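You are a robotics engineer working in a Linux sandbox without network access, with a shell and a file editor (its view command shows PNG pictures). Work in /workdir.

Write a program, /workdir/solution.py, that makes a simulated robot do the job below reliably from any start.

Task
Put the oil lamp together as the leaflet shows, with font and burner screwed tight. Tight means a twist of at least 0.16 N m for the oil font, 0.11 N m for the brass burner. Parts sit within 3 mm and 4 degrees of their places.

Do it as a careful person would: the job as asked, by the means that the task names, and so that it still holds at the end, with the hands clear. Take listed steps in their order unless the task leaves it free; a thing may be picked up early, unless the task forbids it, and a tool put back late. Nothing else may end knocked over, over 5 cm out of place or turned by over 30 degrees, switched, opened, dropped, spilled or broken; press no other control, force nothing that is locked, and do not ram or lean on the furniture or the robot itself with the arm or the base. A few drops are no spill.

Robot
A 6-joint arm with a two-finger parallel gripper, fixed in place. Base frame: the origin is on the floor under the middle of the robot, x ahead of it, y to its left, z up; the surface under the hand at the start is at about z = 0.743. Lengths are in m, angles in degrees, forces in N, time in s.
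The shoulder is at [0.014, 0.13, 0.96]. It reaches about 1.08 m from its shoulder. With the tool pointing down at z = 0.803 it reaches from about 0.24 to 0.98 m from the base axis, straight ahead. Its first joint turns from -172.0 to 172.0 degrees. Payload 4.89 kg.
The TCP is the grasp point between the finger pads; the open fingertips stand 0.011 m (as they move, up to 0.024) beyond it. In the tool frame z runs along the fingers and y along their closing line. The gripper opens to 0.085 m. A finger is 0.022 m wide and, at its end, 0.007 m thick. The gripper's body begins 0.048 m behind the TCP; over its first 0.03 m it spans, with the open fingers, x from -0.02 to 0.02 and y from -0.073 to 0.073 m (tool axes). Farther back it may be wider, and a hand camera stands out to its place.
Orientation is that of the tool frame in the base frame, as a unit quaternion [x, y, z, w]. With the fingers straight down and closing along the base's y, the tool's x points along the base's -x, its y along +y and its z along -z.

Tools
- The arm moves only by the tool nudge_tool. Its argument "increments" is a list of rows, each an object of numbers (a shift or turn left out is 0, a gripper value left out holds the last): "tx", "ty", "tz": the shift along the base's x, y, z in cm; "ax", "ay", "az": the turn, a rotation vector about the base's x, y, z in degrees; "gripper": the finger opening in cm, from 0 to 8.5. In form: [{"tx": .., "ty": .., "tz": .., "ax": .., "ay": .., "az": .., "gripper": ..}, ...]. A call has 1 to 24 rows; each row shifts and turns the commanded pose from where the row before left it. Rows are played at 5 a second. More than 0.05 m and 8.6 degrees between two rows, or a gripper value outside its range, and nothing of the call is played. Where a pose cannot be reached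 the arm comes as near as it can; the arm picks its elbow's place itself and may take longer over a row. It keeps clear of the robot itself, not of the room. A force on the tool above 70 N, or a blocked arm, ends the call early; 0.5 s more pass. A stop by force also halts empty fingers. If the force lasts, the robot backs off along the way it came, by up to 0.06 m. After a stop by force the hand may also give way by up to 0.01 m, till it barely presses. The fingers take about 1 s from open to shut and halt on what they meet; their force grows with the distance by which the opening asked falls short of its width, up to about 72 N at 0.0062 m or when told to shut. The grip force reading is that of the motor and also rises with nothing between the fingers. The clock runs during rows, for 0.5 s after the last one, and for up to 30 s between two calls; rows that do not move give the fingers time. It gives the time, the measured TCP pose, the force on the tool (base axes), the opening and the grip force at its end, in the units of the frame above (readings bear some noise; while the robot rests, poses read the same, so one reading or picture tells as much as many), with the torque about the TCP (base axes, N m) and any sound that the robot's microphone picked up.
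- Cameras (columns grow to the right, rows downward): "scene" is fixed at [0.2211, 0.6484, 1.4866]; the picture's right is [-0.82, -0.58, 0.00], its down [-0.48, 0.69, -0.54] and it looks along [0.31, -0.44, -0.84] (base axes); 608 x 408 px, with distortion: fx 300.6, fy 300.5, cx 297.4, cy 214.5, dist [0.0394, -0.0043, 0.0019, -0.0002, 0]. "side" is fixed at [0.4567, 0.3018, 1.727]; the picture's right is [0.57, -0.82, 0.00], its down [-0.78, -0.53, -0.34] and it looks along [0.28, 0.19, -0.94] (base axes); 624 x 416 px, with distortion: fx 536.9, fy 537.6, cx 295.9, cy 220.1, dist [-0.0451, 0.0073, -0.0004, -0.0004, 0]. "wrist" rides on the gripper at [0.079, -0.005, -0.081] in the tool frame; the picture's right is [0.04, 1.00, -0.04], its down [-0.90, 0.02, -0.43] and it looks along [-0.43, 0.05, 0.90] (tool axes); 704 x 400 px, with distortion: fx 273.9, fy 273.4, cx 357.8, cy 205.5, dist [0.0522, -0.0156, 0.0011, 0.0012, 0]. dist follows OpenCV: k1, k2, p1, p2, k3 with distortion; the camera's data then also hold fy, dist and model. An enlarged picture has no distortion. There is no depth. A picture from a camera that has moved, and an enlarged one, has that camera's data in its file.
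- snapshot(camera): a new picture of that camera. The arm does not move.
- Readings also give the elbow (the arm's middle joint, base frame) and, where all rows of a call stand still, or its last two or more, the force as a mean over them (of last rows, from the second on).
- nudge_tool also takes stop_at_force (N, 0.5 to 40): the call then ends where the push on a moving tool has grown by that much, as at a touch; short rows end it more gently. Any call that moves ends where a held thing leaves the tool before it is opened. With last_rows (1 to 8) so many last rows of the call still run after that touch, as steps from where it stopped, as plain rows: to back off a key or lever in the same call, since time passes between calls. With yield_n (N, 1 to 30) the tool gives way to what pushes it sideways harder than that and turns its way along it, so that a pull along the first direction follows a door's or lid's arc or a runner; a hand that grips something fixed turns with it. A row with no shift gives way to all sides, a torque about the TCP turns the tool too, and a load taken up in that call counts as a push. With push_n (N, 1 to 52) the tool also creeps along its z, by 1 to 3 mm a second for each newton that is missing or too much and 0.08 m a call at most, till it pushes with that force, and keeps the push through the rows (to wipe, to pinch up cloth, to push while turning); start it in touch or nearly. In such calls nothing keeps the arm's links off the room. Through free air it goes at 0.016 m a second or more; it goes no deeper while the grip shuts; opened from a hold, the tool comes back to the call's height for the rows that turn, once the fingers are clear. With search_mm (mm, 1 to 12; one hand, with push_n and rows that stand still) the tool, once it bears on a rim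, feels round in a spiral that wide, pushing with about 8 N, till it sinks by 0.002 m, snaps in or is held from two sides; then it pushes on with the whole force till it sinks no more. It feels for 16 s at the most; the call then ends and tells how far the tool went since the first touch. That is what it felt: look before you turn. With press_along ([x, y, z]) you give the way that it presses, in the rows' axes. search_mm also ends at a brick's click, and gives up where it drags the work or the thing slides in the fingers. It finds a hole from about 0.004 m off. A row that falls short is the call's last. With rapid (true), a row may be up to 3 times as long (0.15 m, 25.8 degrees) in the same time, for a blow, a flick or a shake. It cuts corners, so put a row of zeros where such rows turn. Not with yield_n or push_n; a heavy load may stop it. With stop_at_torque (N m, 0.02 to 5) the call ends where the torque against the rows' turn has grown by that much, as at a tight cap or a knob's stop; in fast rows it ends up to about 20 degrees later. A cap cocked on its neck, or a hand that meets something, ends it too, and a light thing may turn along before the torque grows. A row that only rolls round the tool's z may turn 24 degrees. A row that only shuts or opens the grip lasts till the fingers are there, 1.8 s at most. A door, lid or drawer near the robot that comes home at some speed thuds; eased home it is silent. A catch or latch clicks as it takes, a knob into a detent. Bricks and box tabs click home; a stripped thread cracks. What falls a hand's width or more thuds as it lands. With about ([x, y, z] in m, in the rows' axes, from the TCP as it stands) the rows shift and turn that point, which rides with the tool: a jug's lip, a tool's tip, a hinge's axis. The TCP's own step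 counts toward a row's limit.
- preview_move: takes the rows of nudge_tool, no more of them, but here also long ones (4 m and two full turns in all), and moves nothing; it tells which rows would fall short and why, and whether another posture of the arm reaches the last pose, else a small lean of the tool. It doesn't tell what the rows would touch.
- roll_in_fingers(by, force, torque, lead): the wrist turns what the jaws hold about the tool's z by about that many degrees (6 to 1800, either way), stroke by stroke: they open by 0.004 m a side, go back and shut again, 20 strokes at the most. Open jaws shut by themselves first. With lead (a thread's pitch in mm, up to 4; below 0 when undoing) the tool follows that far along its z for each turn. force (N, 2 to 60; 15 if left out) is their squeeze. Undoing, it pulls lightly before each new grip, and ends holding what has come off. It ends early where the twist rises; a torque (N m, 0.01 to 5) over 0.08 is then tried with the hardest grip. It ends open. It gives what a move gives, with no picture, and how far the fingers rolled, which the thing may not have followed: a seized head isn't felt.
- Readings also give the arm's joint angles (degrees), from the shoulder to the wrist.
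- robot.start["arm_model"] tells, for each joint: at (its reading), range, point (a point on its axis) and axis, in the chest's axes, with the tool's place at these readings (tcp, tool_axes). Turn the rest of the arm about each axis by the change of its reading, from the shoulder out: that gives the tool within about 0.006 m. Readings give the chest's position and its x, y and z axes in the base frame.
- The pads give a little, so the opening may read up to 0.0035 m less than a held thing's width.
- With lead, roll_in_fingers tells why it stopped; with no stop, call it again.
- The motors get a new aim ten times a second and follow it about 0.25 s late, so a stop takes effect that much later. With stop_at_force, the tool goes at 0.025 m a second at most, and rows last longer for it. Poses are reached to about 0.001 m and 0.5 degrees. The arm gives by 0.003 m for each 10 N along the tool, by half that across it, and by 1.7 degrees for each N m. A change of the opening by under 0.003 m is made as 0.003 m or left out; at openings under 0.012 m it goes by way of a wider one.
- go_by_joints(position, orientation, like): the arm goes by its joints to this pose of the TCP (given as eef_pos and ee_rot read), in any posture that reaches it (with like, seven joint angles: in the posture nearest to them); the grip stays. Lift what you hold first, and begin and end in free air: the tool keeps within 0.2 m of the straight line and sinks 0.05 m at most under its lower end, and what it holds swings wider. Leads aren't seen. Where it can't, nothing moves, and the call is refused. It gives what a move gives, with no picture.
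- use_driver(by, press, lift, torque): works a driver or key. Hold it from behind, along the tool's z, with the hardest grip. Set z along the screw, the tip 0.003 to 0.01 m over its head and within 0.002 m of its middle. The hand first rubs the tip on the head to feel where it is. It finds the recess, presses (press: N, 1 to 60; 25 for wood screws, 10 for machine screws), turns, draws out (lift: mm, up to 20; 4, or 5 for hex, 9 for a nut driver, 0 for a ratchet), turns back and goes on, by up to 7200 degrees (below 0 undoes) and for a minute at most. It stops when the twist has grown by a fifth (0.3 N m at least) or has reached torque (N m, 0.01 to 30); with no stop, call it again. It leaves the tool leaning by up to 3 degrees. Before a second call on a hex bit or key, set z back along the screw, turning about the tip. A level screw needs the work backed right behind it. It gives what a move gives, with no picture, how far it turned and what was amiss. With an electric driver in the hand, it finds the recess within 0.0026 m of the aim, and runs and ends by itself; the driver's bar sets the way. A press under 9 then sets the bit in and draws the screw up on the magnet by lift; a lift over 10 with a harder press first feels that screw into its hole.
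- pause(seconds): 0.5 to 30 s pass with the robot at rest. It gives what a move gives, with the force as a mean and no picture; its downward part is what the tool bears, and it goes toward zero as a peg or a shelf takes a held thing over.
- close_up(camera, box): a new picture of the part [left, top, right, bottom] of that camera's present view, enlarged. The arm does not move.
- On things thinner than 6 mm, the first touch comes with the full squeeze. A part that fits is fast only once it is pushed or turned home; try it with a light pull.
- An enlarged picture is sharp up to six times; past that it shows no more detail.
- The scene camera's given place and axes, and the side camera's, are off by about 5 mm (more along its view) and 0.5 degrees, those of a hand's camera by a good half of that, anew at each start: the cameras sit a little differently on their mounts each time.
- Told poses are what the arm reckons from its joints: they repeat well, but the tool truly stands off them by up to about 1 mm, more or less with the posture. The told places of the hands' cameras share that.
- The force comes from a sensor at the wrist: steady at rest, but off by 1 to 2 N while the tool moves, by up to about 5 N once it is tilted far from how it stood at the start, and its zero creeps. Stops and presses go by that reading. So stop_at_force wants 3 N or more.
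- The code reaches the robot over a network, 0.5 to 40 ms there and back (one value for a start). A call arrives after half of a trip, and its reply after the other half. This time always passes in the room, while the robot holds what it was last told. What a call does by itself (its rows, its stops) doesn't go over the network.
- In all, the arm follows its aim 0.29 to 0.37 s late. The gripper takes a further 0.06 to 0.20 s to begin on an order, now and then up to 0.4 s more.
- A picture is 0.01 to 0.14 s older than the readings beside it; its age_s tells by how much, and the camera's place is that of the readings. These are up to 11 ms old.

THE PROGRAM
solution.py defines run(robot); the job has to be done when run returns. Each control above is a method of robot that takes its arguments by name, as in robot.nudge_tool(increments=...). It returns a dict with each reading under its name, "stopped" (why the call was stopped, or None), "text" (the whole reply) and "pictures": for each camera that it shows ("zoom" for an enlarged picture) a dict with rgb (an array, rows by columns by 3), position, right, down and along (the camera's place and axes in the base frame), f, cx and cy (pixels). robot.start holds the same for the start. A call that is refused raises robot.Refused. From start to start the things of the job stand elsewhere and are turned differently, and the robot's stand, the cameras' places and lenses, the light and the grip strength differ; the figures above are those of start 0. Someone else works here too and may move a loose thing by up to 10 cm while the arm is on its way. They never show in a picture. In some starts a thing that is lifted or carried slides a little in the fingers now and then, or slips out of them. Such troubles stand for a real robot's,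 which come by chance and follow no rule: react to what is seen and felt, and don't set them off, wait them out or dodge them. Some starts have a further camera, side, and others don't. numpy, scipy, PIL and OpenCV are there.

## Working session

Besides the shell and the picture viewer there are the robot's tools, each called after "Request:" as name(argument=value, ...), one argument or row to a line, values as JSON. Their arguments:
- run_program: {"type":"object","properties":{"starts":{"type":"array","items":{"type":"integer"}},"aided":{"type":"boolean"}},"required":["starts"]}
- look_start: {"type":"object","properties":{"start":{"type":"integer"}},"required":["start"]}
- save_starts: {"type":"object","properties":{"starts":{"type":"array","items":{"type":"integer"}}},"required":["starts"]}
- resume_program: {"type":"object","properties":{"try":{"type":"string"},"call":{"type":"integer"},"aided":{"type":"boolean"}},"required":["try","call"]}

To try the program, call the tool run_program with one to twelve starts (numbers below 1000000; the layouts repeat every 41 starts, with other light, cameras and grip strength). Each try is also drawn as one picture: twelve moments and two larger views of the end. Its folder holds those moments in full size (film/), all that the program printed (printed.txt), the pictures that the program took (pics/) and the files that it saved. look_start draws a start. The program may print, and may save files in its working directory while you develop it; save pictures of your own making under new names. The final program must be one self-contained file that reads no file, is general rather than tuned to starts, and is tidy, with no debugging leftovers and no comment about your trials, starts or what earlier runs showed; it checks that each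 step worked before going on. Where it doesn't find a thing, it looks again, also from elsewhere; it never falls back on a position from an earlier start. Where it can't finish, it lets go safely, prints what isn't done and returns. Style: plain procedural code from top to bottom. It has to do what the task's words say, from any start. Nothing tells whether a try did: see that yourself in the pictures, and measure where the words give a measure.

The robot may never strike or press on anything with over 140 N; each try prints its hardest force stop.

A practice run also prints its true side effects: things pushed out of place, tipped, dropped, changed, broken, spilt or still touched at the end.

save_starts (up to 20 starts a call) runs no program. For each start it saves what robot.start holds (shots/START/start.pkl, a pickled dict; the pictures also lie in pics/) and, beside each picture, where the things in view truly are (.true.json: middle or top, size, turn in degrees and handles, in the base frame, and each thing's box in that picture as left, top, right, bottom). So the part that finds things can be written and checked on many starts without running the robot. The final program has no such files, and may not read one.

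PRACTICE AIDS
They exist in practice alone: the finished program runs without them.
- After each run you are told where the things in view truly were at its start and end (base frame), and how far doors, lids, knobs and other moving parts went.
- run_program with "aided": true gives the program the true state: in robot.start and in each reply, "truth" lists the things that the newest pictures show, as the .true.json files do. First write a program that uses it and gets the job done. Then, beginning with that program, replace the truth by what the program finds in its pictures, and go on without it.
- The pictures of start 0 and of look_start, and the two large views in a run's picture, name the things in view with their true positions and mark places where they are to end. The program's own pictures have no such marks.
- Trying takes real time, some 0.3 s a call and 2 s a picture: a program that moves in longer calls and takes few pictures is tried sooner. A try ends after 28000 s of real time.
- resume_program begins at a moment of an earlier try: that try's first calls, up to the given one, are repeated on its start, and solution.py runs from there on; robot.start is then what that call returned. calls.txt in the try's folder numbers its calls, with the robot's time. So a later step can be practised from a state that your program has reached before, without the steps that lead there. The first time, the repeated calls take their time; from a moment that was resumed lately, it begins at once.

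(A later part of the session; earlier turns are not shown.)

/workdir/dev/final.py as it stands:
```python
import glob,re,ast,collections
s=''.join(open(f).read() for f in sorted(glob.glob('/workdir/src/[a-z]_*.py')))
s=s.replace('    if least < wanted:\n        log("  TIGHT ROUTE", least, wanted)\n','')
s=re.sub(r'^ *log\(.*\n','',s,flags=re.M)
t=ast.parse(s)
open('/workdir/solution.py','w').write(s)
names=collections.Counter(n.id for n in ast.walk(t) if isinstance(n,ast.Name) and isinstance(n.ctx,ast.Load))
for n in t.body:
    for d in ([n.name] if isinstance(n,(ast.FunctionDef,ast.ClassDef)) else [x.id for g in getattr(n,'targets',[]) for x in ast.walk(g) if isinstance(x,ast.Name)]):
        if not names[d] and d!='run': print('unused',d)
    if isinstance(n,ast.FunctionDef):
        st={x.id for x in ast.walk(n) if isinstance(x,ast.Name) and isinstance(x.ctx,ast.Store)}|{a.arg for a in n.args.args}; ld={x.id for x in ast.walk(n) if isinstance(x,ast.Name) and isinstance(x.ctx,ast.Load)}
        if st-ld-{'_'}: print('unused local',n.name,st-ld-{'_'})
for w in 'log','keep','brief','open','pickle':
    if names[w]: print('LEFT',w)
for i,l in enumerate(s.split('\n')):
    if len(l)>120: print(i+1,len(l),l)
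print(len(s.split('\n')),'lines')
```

View /workdir/runs/043_start786817/film.png

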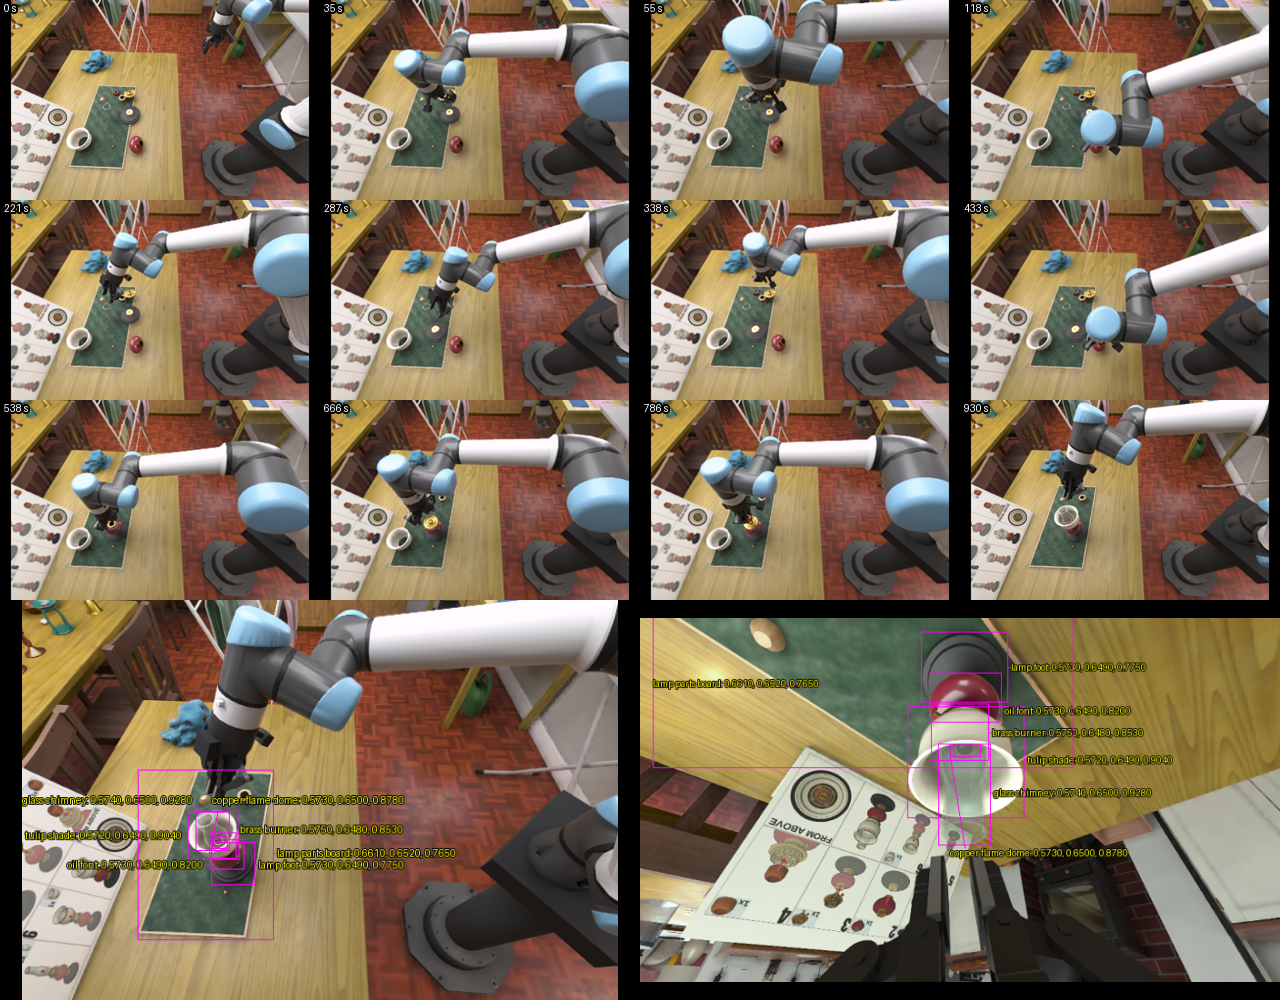

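```bash
cd /workdir && grep -h "^plan\|MISHAP" runs/043_start551292/log.txt runs/043_start974336/log.txt runs/043_start786817/log.txt | cut -c1-130; python3 dev/final.py && cp solution.py dev/final_044.py && wc -l solution.py && grep -n "log(\"\|keep(\|open(" solution.py; python3 -m pyflakes solution.py 2>&1 | head; awk 'length>120' solution.py | wc -l; ls runs | sed 's/.*start//' | sort -u > /tmp/tried.txt; for s in 613728 381986 101361 756738 519335 392741 766546 340772 82482 164672 172116 604553; do grep -x $s /tmp/tried.txt; ls -d shots/$s 2>/dev/null; done
```

```text
plan font 32 ('pitch 0 lean 0 roll -0', (np.float64(0.035569906155655535), np.float64(0.051569906155655536))) k008
MISHAP the move was stopped in row 6: the held thing left the tool k010
plan font 32 ('pitch 0 lean 0 roll -0', (np.float64(0.035569906155655535), np.float64(0.051569906155655536))) k018
MISHAP the move was stopped in row 7: the held thing left the tool k020
plan font 32 ('pitch 0 lean 0 roll -0', (np.float64(0.035569906155655535), np.float64(0.051569906155655536))) k028
plan burner 32 ('pitch 0 lean 0 roll -3', (np.float64(0.04949674771924554), np.float64(0.06549674771924555))) k034
MISHAP the move was stopped in row 6: the held thing left the tool k036
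plan burner 40 ('pitch 20 lean 19 roll -55', (np.float64(0.04949674771924554), np.float64(0.06549674771924555))) k043
plan dome 34 ('pitch 0 lean 21 roll 34', (np.float64(0.031053092675572297), np.float64(0.0470530926755723))) k050
plan chimney 42 ('pitch 0 lean 0 roll 2', (np.float64(0.03444070278563473), np.float64(0.05044070278563473))) k055
plan shade 4 ('pitch 26 lean 26 roll -5', (0.004, 0.02)) k060
plan font 30 ('pitch 0 lean 0 roll -4', (np.float64(0.03619158115692359), np.float64(0.05219158115692359))) k008
MISHAP the move was stopped in row 7: the held thing left the tool k011
plan font 36 ('pitch 0 lean 54 roll -4', (np.float64(0.03619158115692359), np.float64(0.05219158115692359))) k019
plan burner 30 ('pitch 0 lean 0 roll 5', (np.float64(0.050361829863867225), np.float64(0.06636182986386722))) k025
plan dome 32 ('pitch 10 lean 12 roll 14', (np.float64(0.031595824819536475), np.float64(0.047595824819536475))) k031
plan chimney 40 ('pitch 0 lean 0 roll -1', (np.float64(0.03504264207257681), np.float64(0.05104264207257681))) k036
plan shade 4 ('pitch 26 lean 26 roll 1', (0.004, 0.02)) k041
plan foot 26 ('pitch 0 lean 0 roll -2', (np.float64(0.03489355335259411), np.float64(0.05089355335259411))) k008
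plan font 36 ('pitch 0 lean 53 roll -5', (np.float64(0.03643580985436622), np.float64(0.052435809854366223))) k013
MISHAP the move was stopped in row 6: the held thing left the tool k016
plan font 36 ('pitch 0 lean 50 roll -4', (np.float64(0.03643580985436622), np.float64(0.052435809854366223))) k024
plan burner 28 ('pitch 0 lean 1 roll -1', (np.float64(0.050701682495758287), np.float64(0.06670168249575828))) k031
plan dome 28 ('pitch 0 lean 0 roll -0', (np.float64(0.031809040349049876), np.float64(0.047809040349049876))) k037
plan chimney 40 ('pitch 0 lean 0 roll 1', (np.float64(0.035279117478037136), np.float64(0.05127911747803714))) k042
plan shade 2 ('pitch 26 lean 26 roll -156', (0.004, 0.02)) k047
1432 lines
1431 solution.py
python3.13: No module named pyflakes
0
```

Request:
run_program(
  starts=[613728,381986,101361,756738,519335,392741],
)

```text
start 613728: the program ran to its end; ended at 688 s after 284 calls; force stops 0; side effects: none; picture: runs/044_start613728/film.png
truly, at the start (base frame, m): lamp foot middle [0.729, 0.414, 0.767], turned -60.0 degrees; copper flame dome middle [0.83, 0.324, 0.755], turned 172.0 degrees; glass chimney middle [0.9, 0.355, 0.805], turned 90.0 degrees; tulip shade middle [0.675, 0.677, 0.781], turned 52.0 degrees; oil font middle [0.606, 0.392, 0.776], turned -38.0 degrees; brass burner middle [0.721, 0.234, 0.774], turned 151.0 degrees
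truly, at the end (base frame, m): lamp foot middle [0.729, 0.414, 0.767], turned -70.0 degrees; copper flame dome middle [0.729, 0.414, 0.87], turned 172.0 degrees; glass chimney middle [0.728, 0.414, 0.92], turned 101.0 degrees; tulip shade middle [0.729, 0.413, 0.896], turned 22.0 degrees; oil font middle [0.729, 0.414, 0.812], turned 132.0 degrees; brass burner middle [0.727, 0.411, 0.845], turned -28.0 degrees; lamp parts board middle [0.732, 0.428, 0.756], turned -56.0 degrees
The lamp is put together.

start 381986: the program ran to its end; ended at 873 s after 352 calls; force stops 0; side effects: none; picture: runs/044_start381986/film.png
truly, at the start (base frame, m): lamp foot middle [0.483, 0.651, 0.771], turned 165.0 degrees; copper flame dome middle [0.501, 0.511, 0.759], turned -117.0 degrees; glass chimney middle [0.587, 0.488, 0.809], turned 110.0 degrees; tulip shade middle [0.398, 0.878, 0.785], turned 64.0 degrees; oil font middle [0.223, 0.711, 0.78], turned 72.0 degrees; brass burner middle [0.617, 0.56, 0.778], turned 137.0 degrees
truly, at the end (base frame, m): lamp foot middle [0.483, 0.651, 0.771], turned 163.0 degrees; copper flame dome middle [0.482, 0.651, 0.873], turned -99.0 degrees; glass chimney middle [0.482, 0.651, 0.922], turned 120.0 degrees; tulip shade middle [0.482, 0.65, 0.898], turned 43.0 degrees; oil font middle [0.483, 0.651, 0.815], turned -22.0 degrees; brass burner middle [0.482, 0.654, 0.848], turned -161.0 degrees; lamp parts board middle [0.465, 0.681, 0.76], turned -34.0 degrees; oil lamp leaflet middle [0.533, 0.999, 0.873], turned -33.0 degrees
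Stopped, since the burner is not where it was
The lamp is put together.

start 101361: the program ran to its end; ended at 617 s after 264 calls; force stops 0; side effects: none; picture: runs/044_start101361/film.png
truly, at the start (base frame, m): lamp foot middle [0.54, 0.49, 0.772], turned 48.0 degrees; copper flame dome middle [0.8, 0.437, 0.761], turned 136.0 degrees; glass chimney middle [0.6, 0.388, 0.809], turned -140.0 degrees; tulip shade middle [0.671, 0.634, 0.786], turned -143.0 degrees; oil font middle [0.373, 0.59, 0.775], turned 129.0 degrees; brass burner middle [0.647, 0.297, 0.779], turned -130.0 degrees
truly, at the end (base frame, m): lamp foot middle [0.54, 0.49, 0.772], turned 35.0 degrees; copper flame dome middle [0.54, 0.49, 0.871], turned 152.0 degrees; glass chimney middle [0.54, 0.49, 0.919], turned -129.0 degrees; tulip shade middle [0.54, 0.49, 0.896], turned -152.0 degrees; oil font middle [0.54, 0.49, 0.815], turned -83.0 degrees; brass burner middle [0.543, 0.489, 0.847], turned 54.0 degrees; lamp parts board middle [0.615, 0.545, 0.762], turned -55.0 degrees
The lamp is put together.

start 756738: the program ran to its end; ended at 635 s after 268 calls; force stops 0; side effects: none; picture: runs/044_start756738/film.png
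truly, at the start (base frame, m): lamp foot middle [0.506, 0.551, 0.777], turned 156.0 degrees; copper flame dome middle [0.65, 0.536, 0.765], turned 13.0 degrees; glass chimney middle [0.744, 0.557, 0.816], turned -51.0 degrees; tulip shade middle [0.481, 0.727, 0.792], turned 50.0 degrees; oil font middle [0.357, 0.698, 0.787], turned -120.0 degrees; brass burner middle [0.646, 0.407, 0.785], turned -73.0 degrees
truly, at the end (base frame, m): lamp foot middle [0.506, 0.552, 0.777], turned 146.0 degrees; copper flame dome middle [0.506, 0.551, 0.883], turned 9.0 degrees; glass chimney middle [0.507, 0.552, 0.933], turned -40.0 degrees; tulip shade middle [0.506, 0.552, 0.909], turned 41.0 degrees; oil font middle [0.506, 0.552, 0.823], turned 15.0 degrees; brass burner middle [0.509, 0.552, 0.857], turned 93.0 degrees; lamp parts board middle [0.564, 0.599, 0.766], turned -40.0 degrees
The lamp is put together.

start 519335: the program ran to its end; ended at 750 s after 314 calls; force stops 0; side effects: none; picture: runs/044_start519335/film.png
truly, at the start (base frame, m): lamp foot middle [0.547, 0.508, 0.762], turned 138.0 degrees; copper flame dome middle [0.74, 0.294, 0.742], turned -22.0 degrees; glass chimney middle [0.575, 0.314, 0.8], turned 70.0 degrees; tulip shade middle [0.478, 0.701, 0.776], turned 147.0 degrees; oil font middle [0.395, 0.498, 0.771], turned 71.0 degrees; brass burner middle [0.497, 0.418, 0.769], turned -171.0 degrees
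truly, at the end (base frame, m): lamp foot middle [0.547, 0.507, 0.762], turned 129.0 degrees; copper flame dome middle [0.548, 0.507, 0.866], turned 0.0 degrees; glass chimney middle [0.547, 0.507, 0.917], turned 90.0 degrees; tulip shade middle [0.547, 0.507, 0.893], turned 123.0 degrees; oil font middle [0.547, 0.507, 0.807], turned 87.0 degrees; brass burner middle [0.545, 0.509, 0.841], turned -126.0 degrees; lamp parts board middle [0.536, 0.532, 0.751], turned -46.0 degrees
Stopped, since the dome is not where it was
The lamp is put together.

start 392741: the program ran to its end; ended at 698 s after 288 calls; force stops 0; side effects: none; picture: runs/044_start392741/film.png
truly, at the start (base frame, m): lamp foot middle [0.573, 0.39, 0.764], turned 171.0 degrees; copper flame dome middle [0.808, 0.285, 0.752], turned -82.0 degrees; glass chimney middle [0.868, 0.411, 0.803], turned 148.0 degrees; tulip shade middle [0.706, 0.514, 0.779], turned 140.0 degrees; oil font middle [0.511, 0.487, 0.774], turned 117.0 degrees; brass burner middle [0.72, 0.23, 0.772], turned 174.0 degrees
truly, at the end (base frame, m): lamp foot middle [0.619, 0.425, 0.764], turned 169.0 degrees; copper flame dome middle [0.619, 0.424, 0.869], turned -61.0 degrees; glass chimney middle [0.619, 0.424, 0.92], turned 158.0 degrees; tulip shade middle [0.619, 0.425, 0.895], turned 140.0 degrees; oil font middle [0.619, 0.425, 0.81], turned 162.0 degrees; brass burner middle [0.616, 0.426, 0.844], turned -109.0 degrees; lamp parts board middle [0.695, 0.426, 0.753], turned -50.0 degrees
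The lamp is put together.
```

Request:
run_program(
  starts=[766546,340772,82482,164672,172116,604553],
)

```text
start 766546: the program ran to its end; ended at 1147 s after 436 calls; force stops 0; side effects: none; picture: runs/045_start766546/film.png
truly, at the start (base frame, m): lamp foot middle [0.605, 0.261, 0.765], turned 77.0 degrees; copper flame dome middle [0.751, 0.037, 0.753], turned -79.0 degrees; glass chimney middle [0.768, 0.156, 0.804], turned 114.0 degrees; tulip shade middle [0.678, 0.468, 0.78], turned -61.0 degrees; oil font middle [0.539, 0.436, 0.775], turned -50.0 degrees; brass burner middle [0.693, 0.052, 0.773], turned 104.0 degrees
truly, at the end (base frame, m): lamp foot middle [0.605, 0.261, 0.765], turned 76.0 degrees; copper flame dome middle [0.605, 0.261, 0.87], turned -54.0 degrees; glass chimney middle [0.605, 0.261, 0.921], turned 121.0 degrees; tulip shade middle [0.605, 0.261, 0.897], turned -80.0 degrees; oil font middle [0.605, 0.261, 0.811], turned 121.0 degrees; brass burner middle [0.607, 0.263, 0.845], turned 144.0 degrees; lamp parts board middle [0.696, 0.286, 0.754], turned -61.0 degrees
Stopped, since the move was stopped in row 7: the held thing left the tool
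Stopped, since the move was stopped in row 6: the held thing left the tool
Stopped, since the burner is not where it was
The lamp is put together.

start 340772: the program ran to its end; ended at 802 s after 323 calls; force stops 0; side effects: none; picture: runs/045_start340772/film.png
truly, at the start (base frame, m): lamp foot middle [0.515, 0.497, 0.778], turned -42.0 degrees; copper flame dome middle [0.654, 0.391, 0.767], turned -97.0 degrees; glass chimney middle [0.35, 0.313, 0.77], turned -42.0 degrees; tulip shade middle [0.444, 0.612, 0.793], turned 76.0 degrees; oil font middle [0.37, 0.502, 0.788], turned 172.0 degrees; brass burner middle [0.569, 0.314, 0.786], turned 83.0 degrees
truly, at the end (base frame, m): lamp foot middle [0.515, 0.498, 0.778], turned -59.0 degrees; copper flame dome middle [0.515, 0.498, 0.882], turned -80.0 degrees; glass chimney middle [0.515, 0.498, 0.933], turned -147.0 degrees; tulip shade middle [0.515, 0.498, 0.909], turned 116.0 degrees; oil font middle [0.515, 0.498, 0.824], turned -128.0 degrees; brass burner middle [0.516, 0.501, 0.857], turned 173.0 degrees; lamp parts board middle [0.532, 0.5, 0.768], turned -42.0 degrees
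Stopped, since the dome is not where it was
The lamp is put together.

start 82482: the program ran to its end; ended at 670 s after 270 calls; force stops 0; side effects: none; picture: runs/045_start82482/film.png
truly, at the start (base frame, m): lamp foot middle [0.66, 0.315, 0.762], turned -48.0 degrees; copper flame dome middle [0.562, 0.282, 0.748], turned 179.0 degrees; glass chimney middle [0.869, 0.264, 0.8], turned 153.0 degrees; tulip shade middle [0.666, 0.543, 0.777], turned -66.0 degrees; oil font middle [0.493, 0.462, 0.772], turned -63.0 degrees; brass burner middle [0.762, 0.233, 0.77], turned 152.0 degrees
truly, at the end (base frame, m): lamp foot middle [0.66, 0.315, 0.762], turned -65.0 degrees; copper flame dome middle [0.66, 0.314, 0.865], turned 167.0 degrees; glass chimney middle [0.66, 0.315, 0.915], turned 163.0 degrees; tulip shade middle [0.66, 0.315, 0.891], turned -75.0 degrees; oil font middle [0.66, 0.315, 0.807], turned -24.0 degrees; brass burner middle [0.658, 0.317, 0.84], turned -139.0 degrees; lamp parts board middle [0.695, 0.324, 0.752], turned -61.0 degrees
The lamp is put together.

start 164672: the program ran to its end; ended at 838 s after 331 calls; force stops 0; side effects: none; picture: runs/045_start164672/film.png
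truly, at the start (base frame, m): lamp foot middle [0.474, 0.733, 0.762], turned -125.0 degrees; copper flame dome middle [0.607, 0.745, 0.75], turned 122.0 degrees; glass chimney middle [0.428, 0.632, 0.799], turned 122.0 degrees; tulip shade middle [0.404, 0.863, 0.776], turned 69.0 degrees; oil font middle [0.287, 0.759, 0.771], turned -40.0 degrees; brass burner middle [0.632, 0.542, 0.769], turned 26.0 degrees
truly, at the end (base frame, m): lamp foot middle [0.475, 0.733, 0.762], turned -145.0 degrees; copper flame dome middle [0.475, 0.733, 0.863], turned 102.0 degrees; glass chimney middle [0.475, 0.733, 0.912], turned 121.0 degrees; tulip shade middle [0.474, 0.734, 0.889], turned 8.0 degrees; oil font middle [0.475, 0.733, 0.806], turned -153.0 degrees; brass burner middle [0.473, 0.731, 0.839], turned -46.0 degrees; lamp parts board middle [0.478, 0.717, 0.751], turned -35.0 degrees; oil lamp leaflet middle [0.499, 1.04, 0.864], turned -31.0 degrees
Stopped, since the move was stopped in row 4: the held thing left the tool
The lamp is put together.

start 172116: the program ran to its end; ended at 645 s after 252 calls; force stops 0; side effects: none; picture: runs/045_start172116/film.png
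truly, at the start (base frame, m): lamp foot middle [0.567, 0.514, 0.772], turned -52.0 degrees; copper flame dome middle [0.762, 0.336, 0.757], turned -5.0 degrees; glass chimney middle [0.825, 0.498, 0.811], turned 21.0 degrees; tulip shade middle [0.652, 0.72, 0.786], turned -171.0 degrees; oil font middle [0.464, 0.67, 0.781], turned -87.0 degrees; brass burner middle [0.689, 0.441, 0.782], turned -15.0 degrees; lamp parts board middle [0.631, 0.578, 0.761], turned -42.0 degrees
truly, at the end (base frame, m): lamp foot middle [0.567, 0.514, 0.772], turned -53.0 degrees; copper flame dome middle [0.567, 0.514, 0.877], turned 39.0 degrees; glass chimney middle [0.567, 0.514, 0.928], turned 26.0 degrees; tulip shade middle [0.567, 0.515, 0.904], turned 171.0 degrees; oil font middle [0.567, 0.514, 0.818], turned 86.0 degrees; brass burner middle [0.568, 0.517, 0.852], turned 175.0 degrees; lamp parts board middle [0.631, 0.578, 0.761], turned -42.0 degrees
The lamp is put together.

start 604553: the program ran to its end; ended at 698 s after 268 calls; force stops 0; side effects: none; picture: runs/045_start604553/film.png
truly, at the start (base frame, m): lamp foot middle [0.739, 0.49, 0.773], turned -37.0 degrees; copper flame dome middle [0.826, 0.441, 0.761], turned 138.0 degrees; glass chimney middle [0.894, 0.339, 0.81], turned -153.0 degrees; tulip shade middle [0.668, 0.679, 0.786], turned -167.0 degrees; oil font middle [0.623, 0.452, 0.774], turned 140.0 degrees; brass burner middle [0.961, 0.475, 0.767], turned -37.0 degrees
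truly, at the end (base frame, m): lamp foot middle [0.739, 0.49, 0.773], turned -41.0 degrees; copper flame dome middle [0.74, 0.489, 0.873], turned 146.0 degrees; glass chimney middle [0.74, 0.49, 0.921], turned -137.0 degrees; tulip shade middle [0.74, 0.49, 0.898], turned -177.0 degrees; oil font middle [0.739, 0.49, 0.816], turned 42.0 degrees; brass burner middle [0.737, 0.491, 0.848], turned -117.0 degrees; lamp parts board middle [0.767, 0.507, 0.762], turned -47.0 degrees
The lamp is put together.
```

```bash
cd /workdir && cmp solution.py dev/final_044.py && ls runs/045_start766546 && cat > /tmp/chk.py <<'EOF'
import numpy as np
E={613728:"729 414 767|729 414 870|728 414 920|729 413 896|729 414 812|727 411 845",
381986:"483 651 771|482 651 873|482 651 922|482 650 898|483 651 815|482 654 848",
101361:"540 490 772|540 490 871|540 490 919|540 490 896|540 490 815|543 489 847",
756738:"506 552 777|506 551 883|507 552 933|506 552 909|506 552 823|509 552 857",
519335:"547 507 762|548 507 866|547 507 917|547 507 893|547 507 807|545 509 841",
392741:"619 425 764|619 424 869|619 424 920|619 425 895|619 425 810|616 426 844",
766546:"605 261 765|605 261 870|605 261 921|605 261 897|605 261 811|607 263 845",
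340772:"515 498 778|515 498 882|515 498 933|515 498 909|515 498 824|516 501 857",
82482:"660 315 762|660 314 865|660 315 915|660 315 891|660 315 807|658 317 840",
164672:"475 733 762|475 733 863|475 733 912|474 734 889|475 733 806|473 731 839",
172116:"567 514 772|567 514 877|567 514 928|567 515 904|567 514 818|568 517 852",
604553:"739 490 773|740 489 873|740 490 921|740 490 898|739 490 816|737 491 848"}
nom=np.array([105,156,131,46,80.])
for s,t in E.items():
    P=np.array([[float(x) for x in p.split()] for p in t.split('|')]); d=P[1:]-P[0]; k=d[:,2]@nom/(nom@nom)
    print(s,'size %.3f'%k,'height miss',np.round(d[:,2]-k*nom,1),'aside (dome chimney shade font burner+knob)',np.round(np.hypot(*d[:,:2].T),1))
EOF
python3 /tmp/chk.py; for r in 045_start766546 045_start164672; do grep -n -i "left the tool\|thud\|sound" runs/$r/calls.txt | cut -c1-220; done; grep -n -i "start\b\|trial\|earlier\|debug\|truth\|pickle\|imwrite" solution.py | grep "#\|\"\"\"" 
```

```text
calls.txt
film
film.png
pics
printed.txt
solution.py
613728 size 0.981 height miss [-0.  -0.1  0.5 -0.1 -0.5] aside (dome chimney shade font burner+knob) [0.  1.  1.  0.  3.6]
381986 size 0.968 height miss [ 0.4 -0.   0.2 -0.5 -0.4] aside (dome chimney shade font burner+knob) [1.  1.  1.4 0.  3.2]
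101361 size 0.943 height miss [ 0.  -0.1  0.5 -0.4 -0.4] aside (dome chimney shade font burner+knob) [0.  0.  0.  0.  3.2]
756738 size 1.004 height miss [ 0.6 -0.6  0.5 -0.2 -0.3] aside (dome chimney shade font burner+knob) [1. 1. 0. 0. 3.]
519335 size 0.994 height miss [-0.3 -0.   0.8 -0.7 -0.5] aside (dome chimney shade font burner+knob) [1.  0.  0.  0.  2.8]
392741 size 1.000 height miss [0. 0. 0. 0. 0.] aside (dome chimney shade font burner+knob) [1.  1.  0.  0.  3.2]
766546 size 1.002 height miss [-0.2 -0.3  0.7 -0.1 -0.2] aside (dome chimney shade font burner+knob) [0.  0.  0.  0.  2.8]
340772 size 0.994 height miss [-0.4 -0.1  0.7  0.3 -0.6] aside (dome chimney shade font burner+knob) [0.  0.  0.  0.  3.2]
82482 size 0.981 height miss [-0.  -0.1  0.5 -0.1 -0.5] aside (dome chimney shade font burner+knob) [1.  0.  0.  0.  2.8]
164672 size 0.964 height miss [-0.2 -0.3  0.7 -0.3 -0.1] aside (dome chimney shade font burner+knob) [0.  0.  1.4 0.  2.8]
172116 size 1.002 height miss [-0.2 -0.3  0.7 -0.1 -0.2] aside (dome chimney shade font burner+knob) [0.  0.  1.  0.  3.2]
604553 size 0.949 height miss [ 0.3 -0.1  0.6 -0.7 -0.9] aside (dome chimney shade font burner+knob) [1.4 1.  1.  0.  2.2]
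379:    """Tool poses from start to end on a straight line, with the last joint kept inside its range."""
```

View /workdir/runs/045_start766546/film.png

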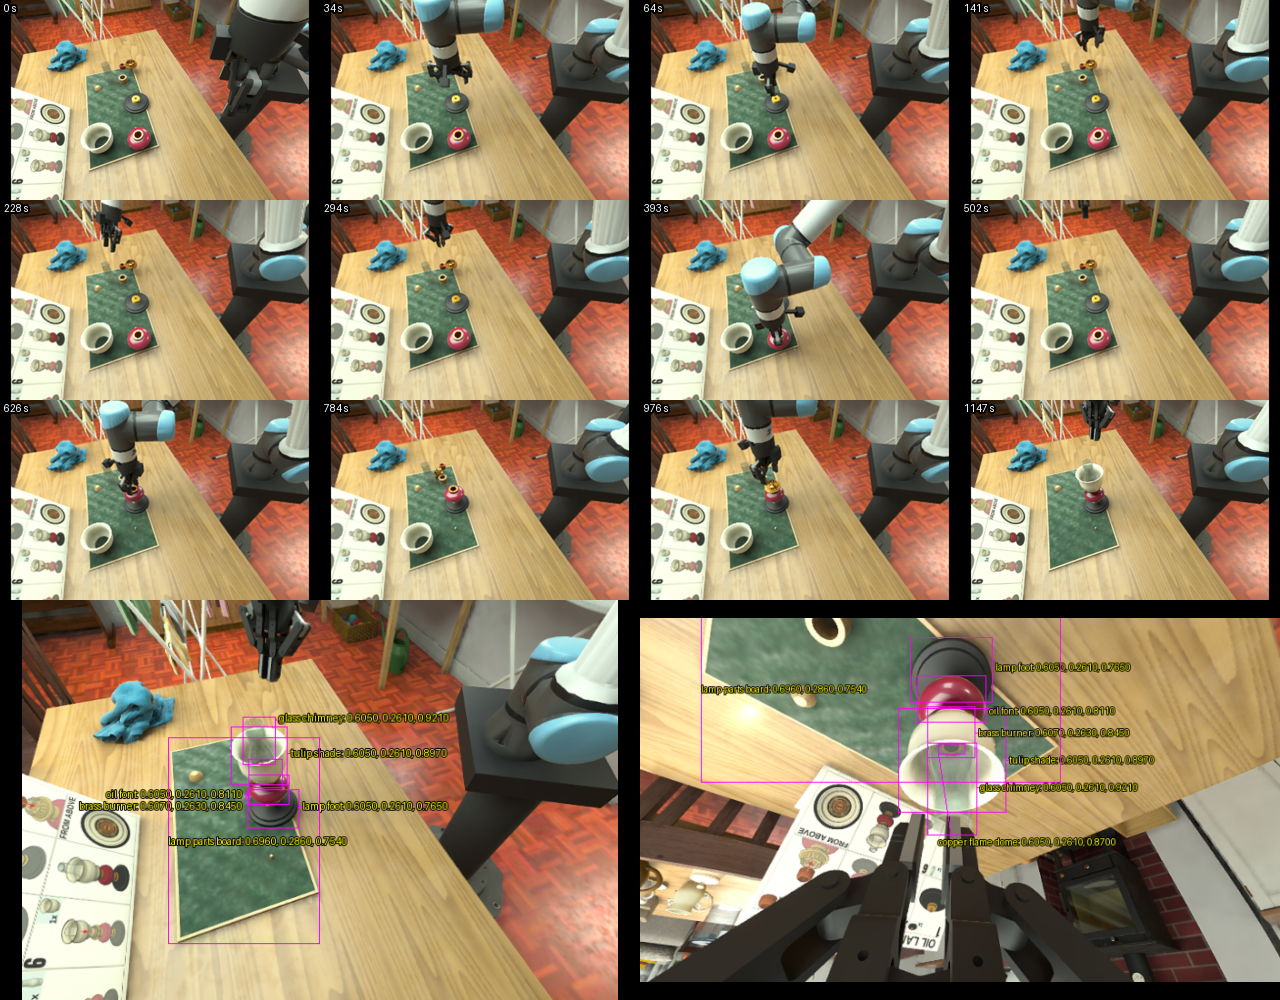

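View /workdir/runs/045_start164672/film.png

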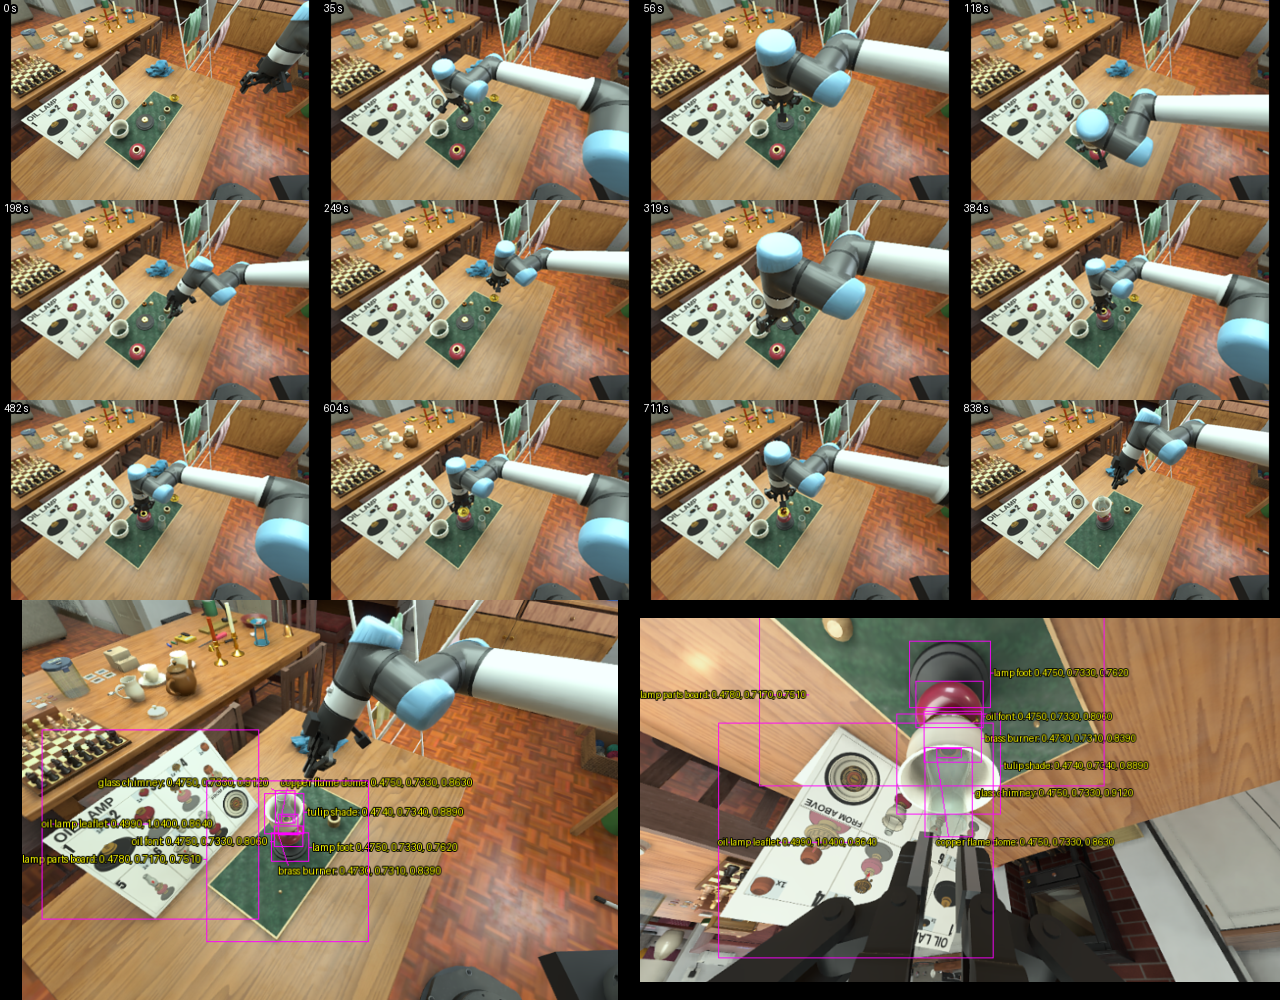

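```bash
cd /workdir && sed -n '/handling parts/,$p' solution.py | sed -n '36,70p;175,262p'; python3 - <<'EOF'
import ast,re
s=open('/workdir/solution.py').read(); t=ast.parse(s)
names=[n.name for n in t.body if isinstance(n,(ast.FunctionDef,ast.ClassDef))]+[x.id for n in t.body if isinstance(n,ast.Assign) for y in n.targets for x in ast.walk(y) if isinstance(x,ast.Name)]
print('unused:',[n for n in names if len(re.findall(r'\b'+n+r'\b',s))<2])
EOF
```

```text
def let_go(name):
    """Rise till the fingers have room to open, if they bear on something; then open them a little and draw back."""
    def room(rise):
        tool = shifted(state["tool"], UP * rise)
        return min(clearance(tool, state["width"] + more, spare=0) for more in np.arange(0, RELEASE, MM))

    rise = next((rise for rise in np.arange(0, 0.012, 0.0005) if room(rise) > 0.001), 0)
    if rise:
        slide(shifted(state["tool"], UP * rise), 0.002)
    state["things"][name] = state["tool"] @ state["held"].pop(name)
    grip(state["width"] + RELEASE)
    slide(state["tool"] @ motion((0, 0, -STAND_OFF)), 0.008)


def set_down(name, target, rise, slack):
    """Bring the held part over the target by rise, lower it till it touches down within slack of there, and let go."""
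    def miss():
        return (state["tool"] @ state["held"][name] - target)[:3, 3]

    def lower_to(height, step):
        return slide(holding_at(name, shifted(target, UP * height)), step, 0, stop_at_force=5)

    check_hold(name)
    tool = best_tool(name, target, state["held"][name], state["width"], state["width"] + RELEASE, rise)[1]
    if tool is None:
        raise Mishap(f"the {name} cannot be set down as it is held")
    travel(shifted(tool, UP * rise))
    for _ in range(5):
        check_hold(name)
        settle(holding_at(name, shifted(target, UP * miss()[2])))
        if not (lower_to(min(miss()[2], 0.012), 0.005) or lower_to(-0.016, 0.0012)):
            raise Mishap(f"there is nothing under the {name}")
        if miss()[2] > slack:
            check_hold(name)
        if miss()[2] > slack and np.hypot(*miss()[:2]) < 0.002:
    way_out = [state["tool"] @ motion((0, 0, -back)) for back in np.linspace(0, STAND_OFF, 5)]
    slide(max(way_out, key=lambda tool: min(clearance(tool, state["width"], spare=0), 0.03)), 0.008)


def set_aside(name):
    """Lower the held part at a free place, or else where it is, till it touches down, and let go."""
    for stopover in stopovers(name):
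        tool = best_tool(name, stopover, state["held"][name], state["width"], state["width"] + RELEASE, LIFT)[1]
        if tool is not None and route(shifted(tool, UP * LIFT)):
            travel(shifted(tool, UP * LIFT))
            break
    slide(shifted(state["tool"], UP * (state["board"][2, 3] - state["tool"][2, 3])), 0.003, 0, stop_at_force=5)
    let_go(name)


def still_right(name):
    """Look whether a part of the lamp is still as it should be."""
    return locate(name) and (tilt(state["things"][name]) < LEVEL if name == "foot" else over_seat(name) < SEATED)


def find_lamp():
    """Find the half-built lamp again, by its foot."""
    things = state["things"]
    if not ("foot" in things and locate("foot")):
        things.pop("foot", None)
        find("foot", search("foot", survey()))
    if not ("foot" in things and locate("foot")):
        raise Mishap("the lamp is nowhere to be seen")


def take_stock():
    """After a mishap, look again at the lamp and at every loose part, and forget what is gone."""
    things, done = state["things"], state["done"]
    if done and not ("foot" in things and still_right(done[-1])):
        find_lamp()
        if len(done) > 1 and tilt(things["foot"]) > 2 * LEVEL:
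            raise Mishap("the lamp no longer stands upright")
        # A part that has dropped into its place hides the ones under it, so it is sought there first.
        if ORDER[len(done)] not in things:
            find(ORDER[len(done)], [])
        while done and done[-1] not in SCREWED and not still_right(done[-1]):
            done.pop()
    for name in ORDER[len(done):]:
        if name in things and not locate(name):
            del things[name]


def build_lamp(pictures):
    if "board" not in state:
        state["board"] = find_board(pictures)
        # Till the leaflet is seen, it counts as a wall all along the back of the board.
        state["leaflet"] = state["board"] @ motion((0.17, 0, -BOARD_THICKNESS)), 0.6
    else:
        free_hand()
        take_stock()
    # A part that has not been seen may be in the hand's way, so it is sought again before the work goes on.
    for _ in range(3 if state["surveys"] < ATTEMPTS else 1):
        if any(name not in state["things"] for name in ORDER):
            find_missing()
    for name in ORDER[len(state["done"]):]:
        if name not in state["things"]:
            raise Mishap(f"the {name} is nowhere to be seen")
        if name == "foot":
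            site_foot()
        else:
            add_part(name)
        state["done"].append(name)


def run(robot):
    state.clear()
    state.update(robot=robot, scale=1.0, mount_error=np.zeros(6), calibrated=False, things={}, held={}, done=[],
                 surveys=0, failed_grasps=[])
    read_arm(robot.start)
    for _ in range(ATTEMPTS):
        try:
            build_lamp(robot.start["pictures"])
            print("The lamp is put together.")
            return
        except (Mishap, robot.Refused) as mishap:
            print(f"Stopped, since {mishap}")
    with contextlib.suppress(Mishap, robot.Refused):
        if "board" in state:
            free_hand()
    print("Not done:", ", ".join(ORDER[len(state["done"]):]))
unused: ['run']
```

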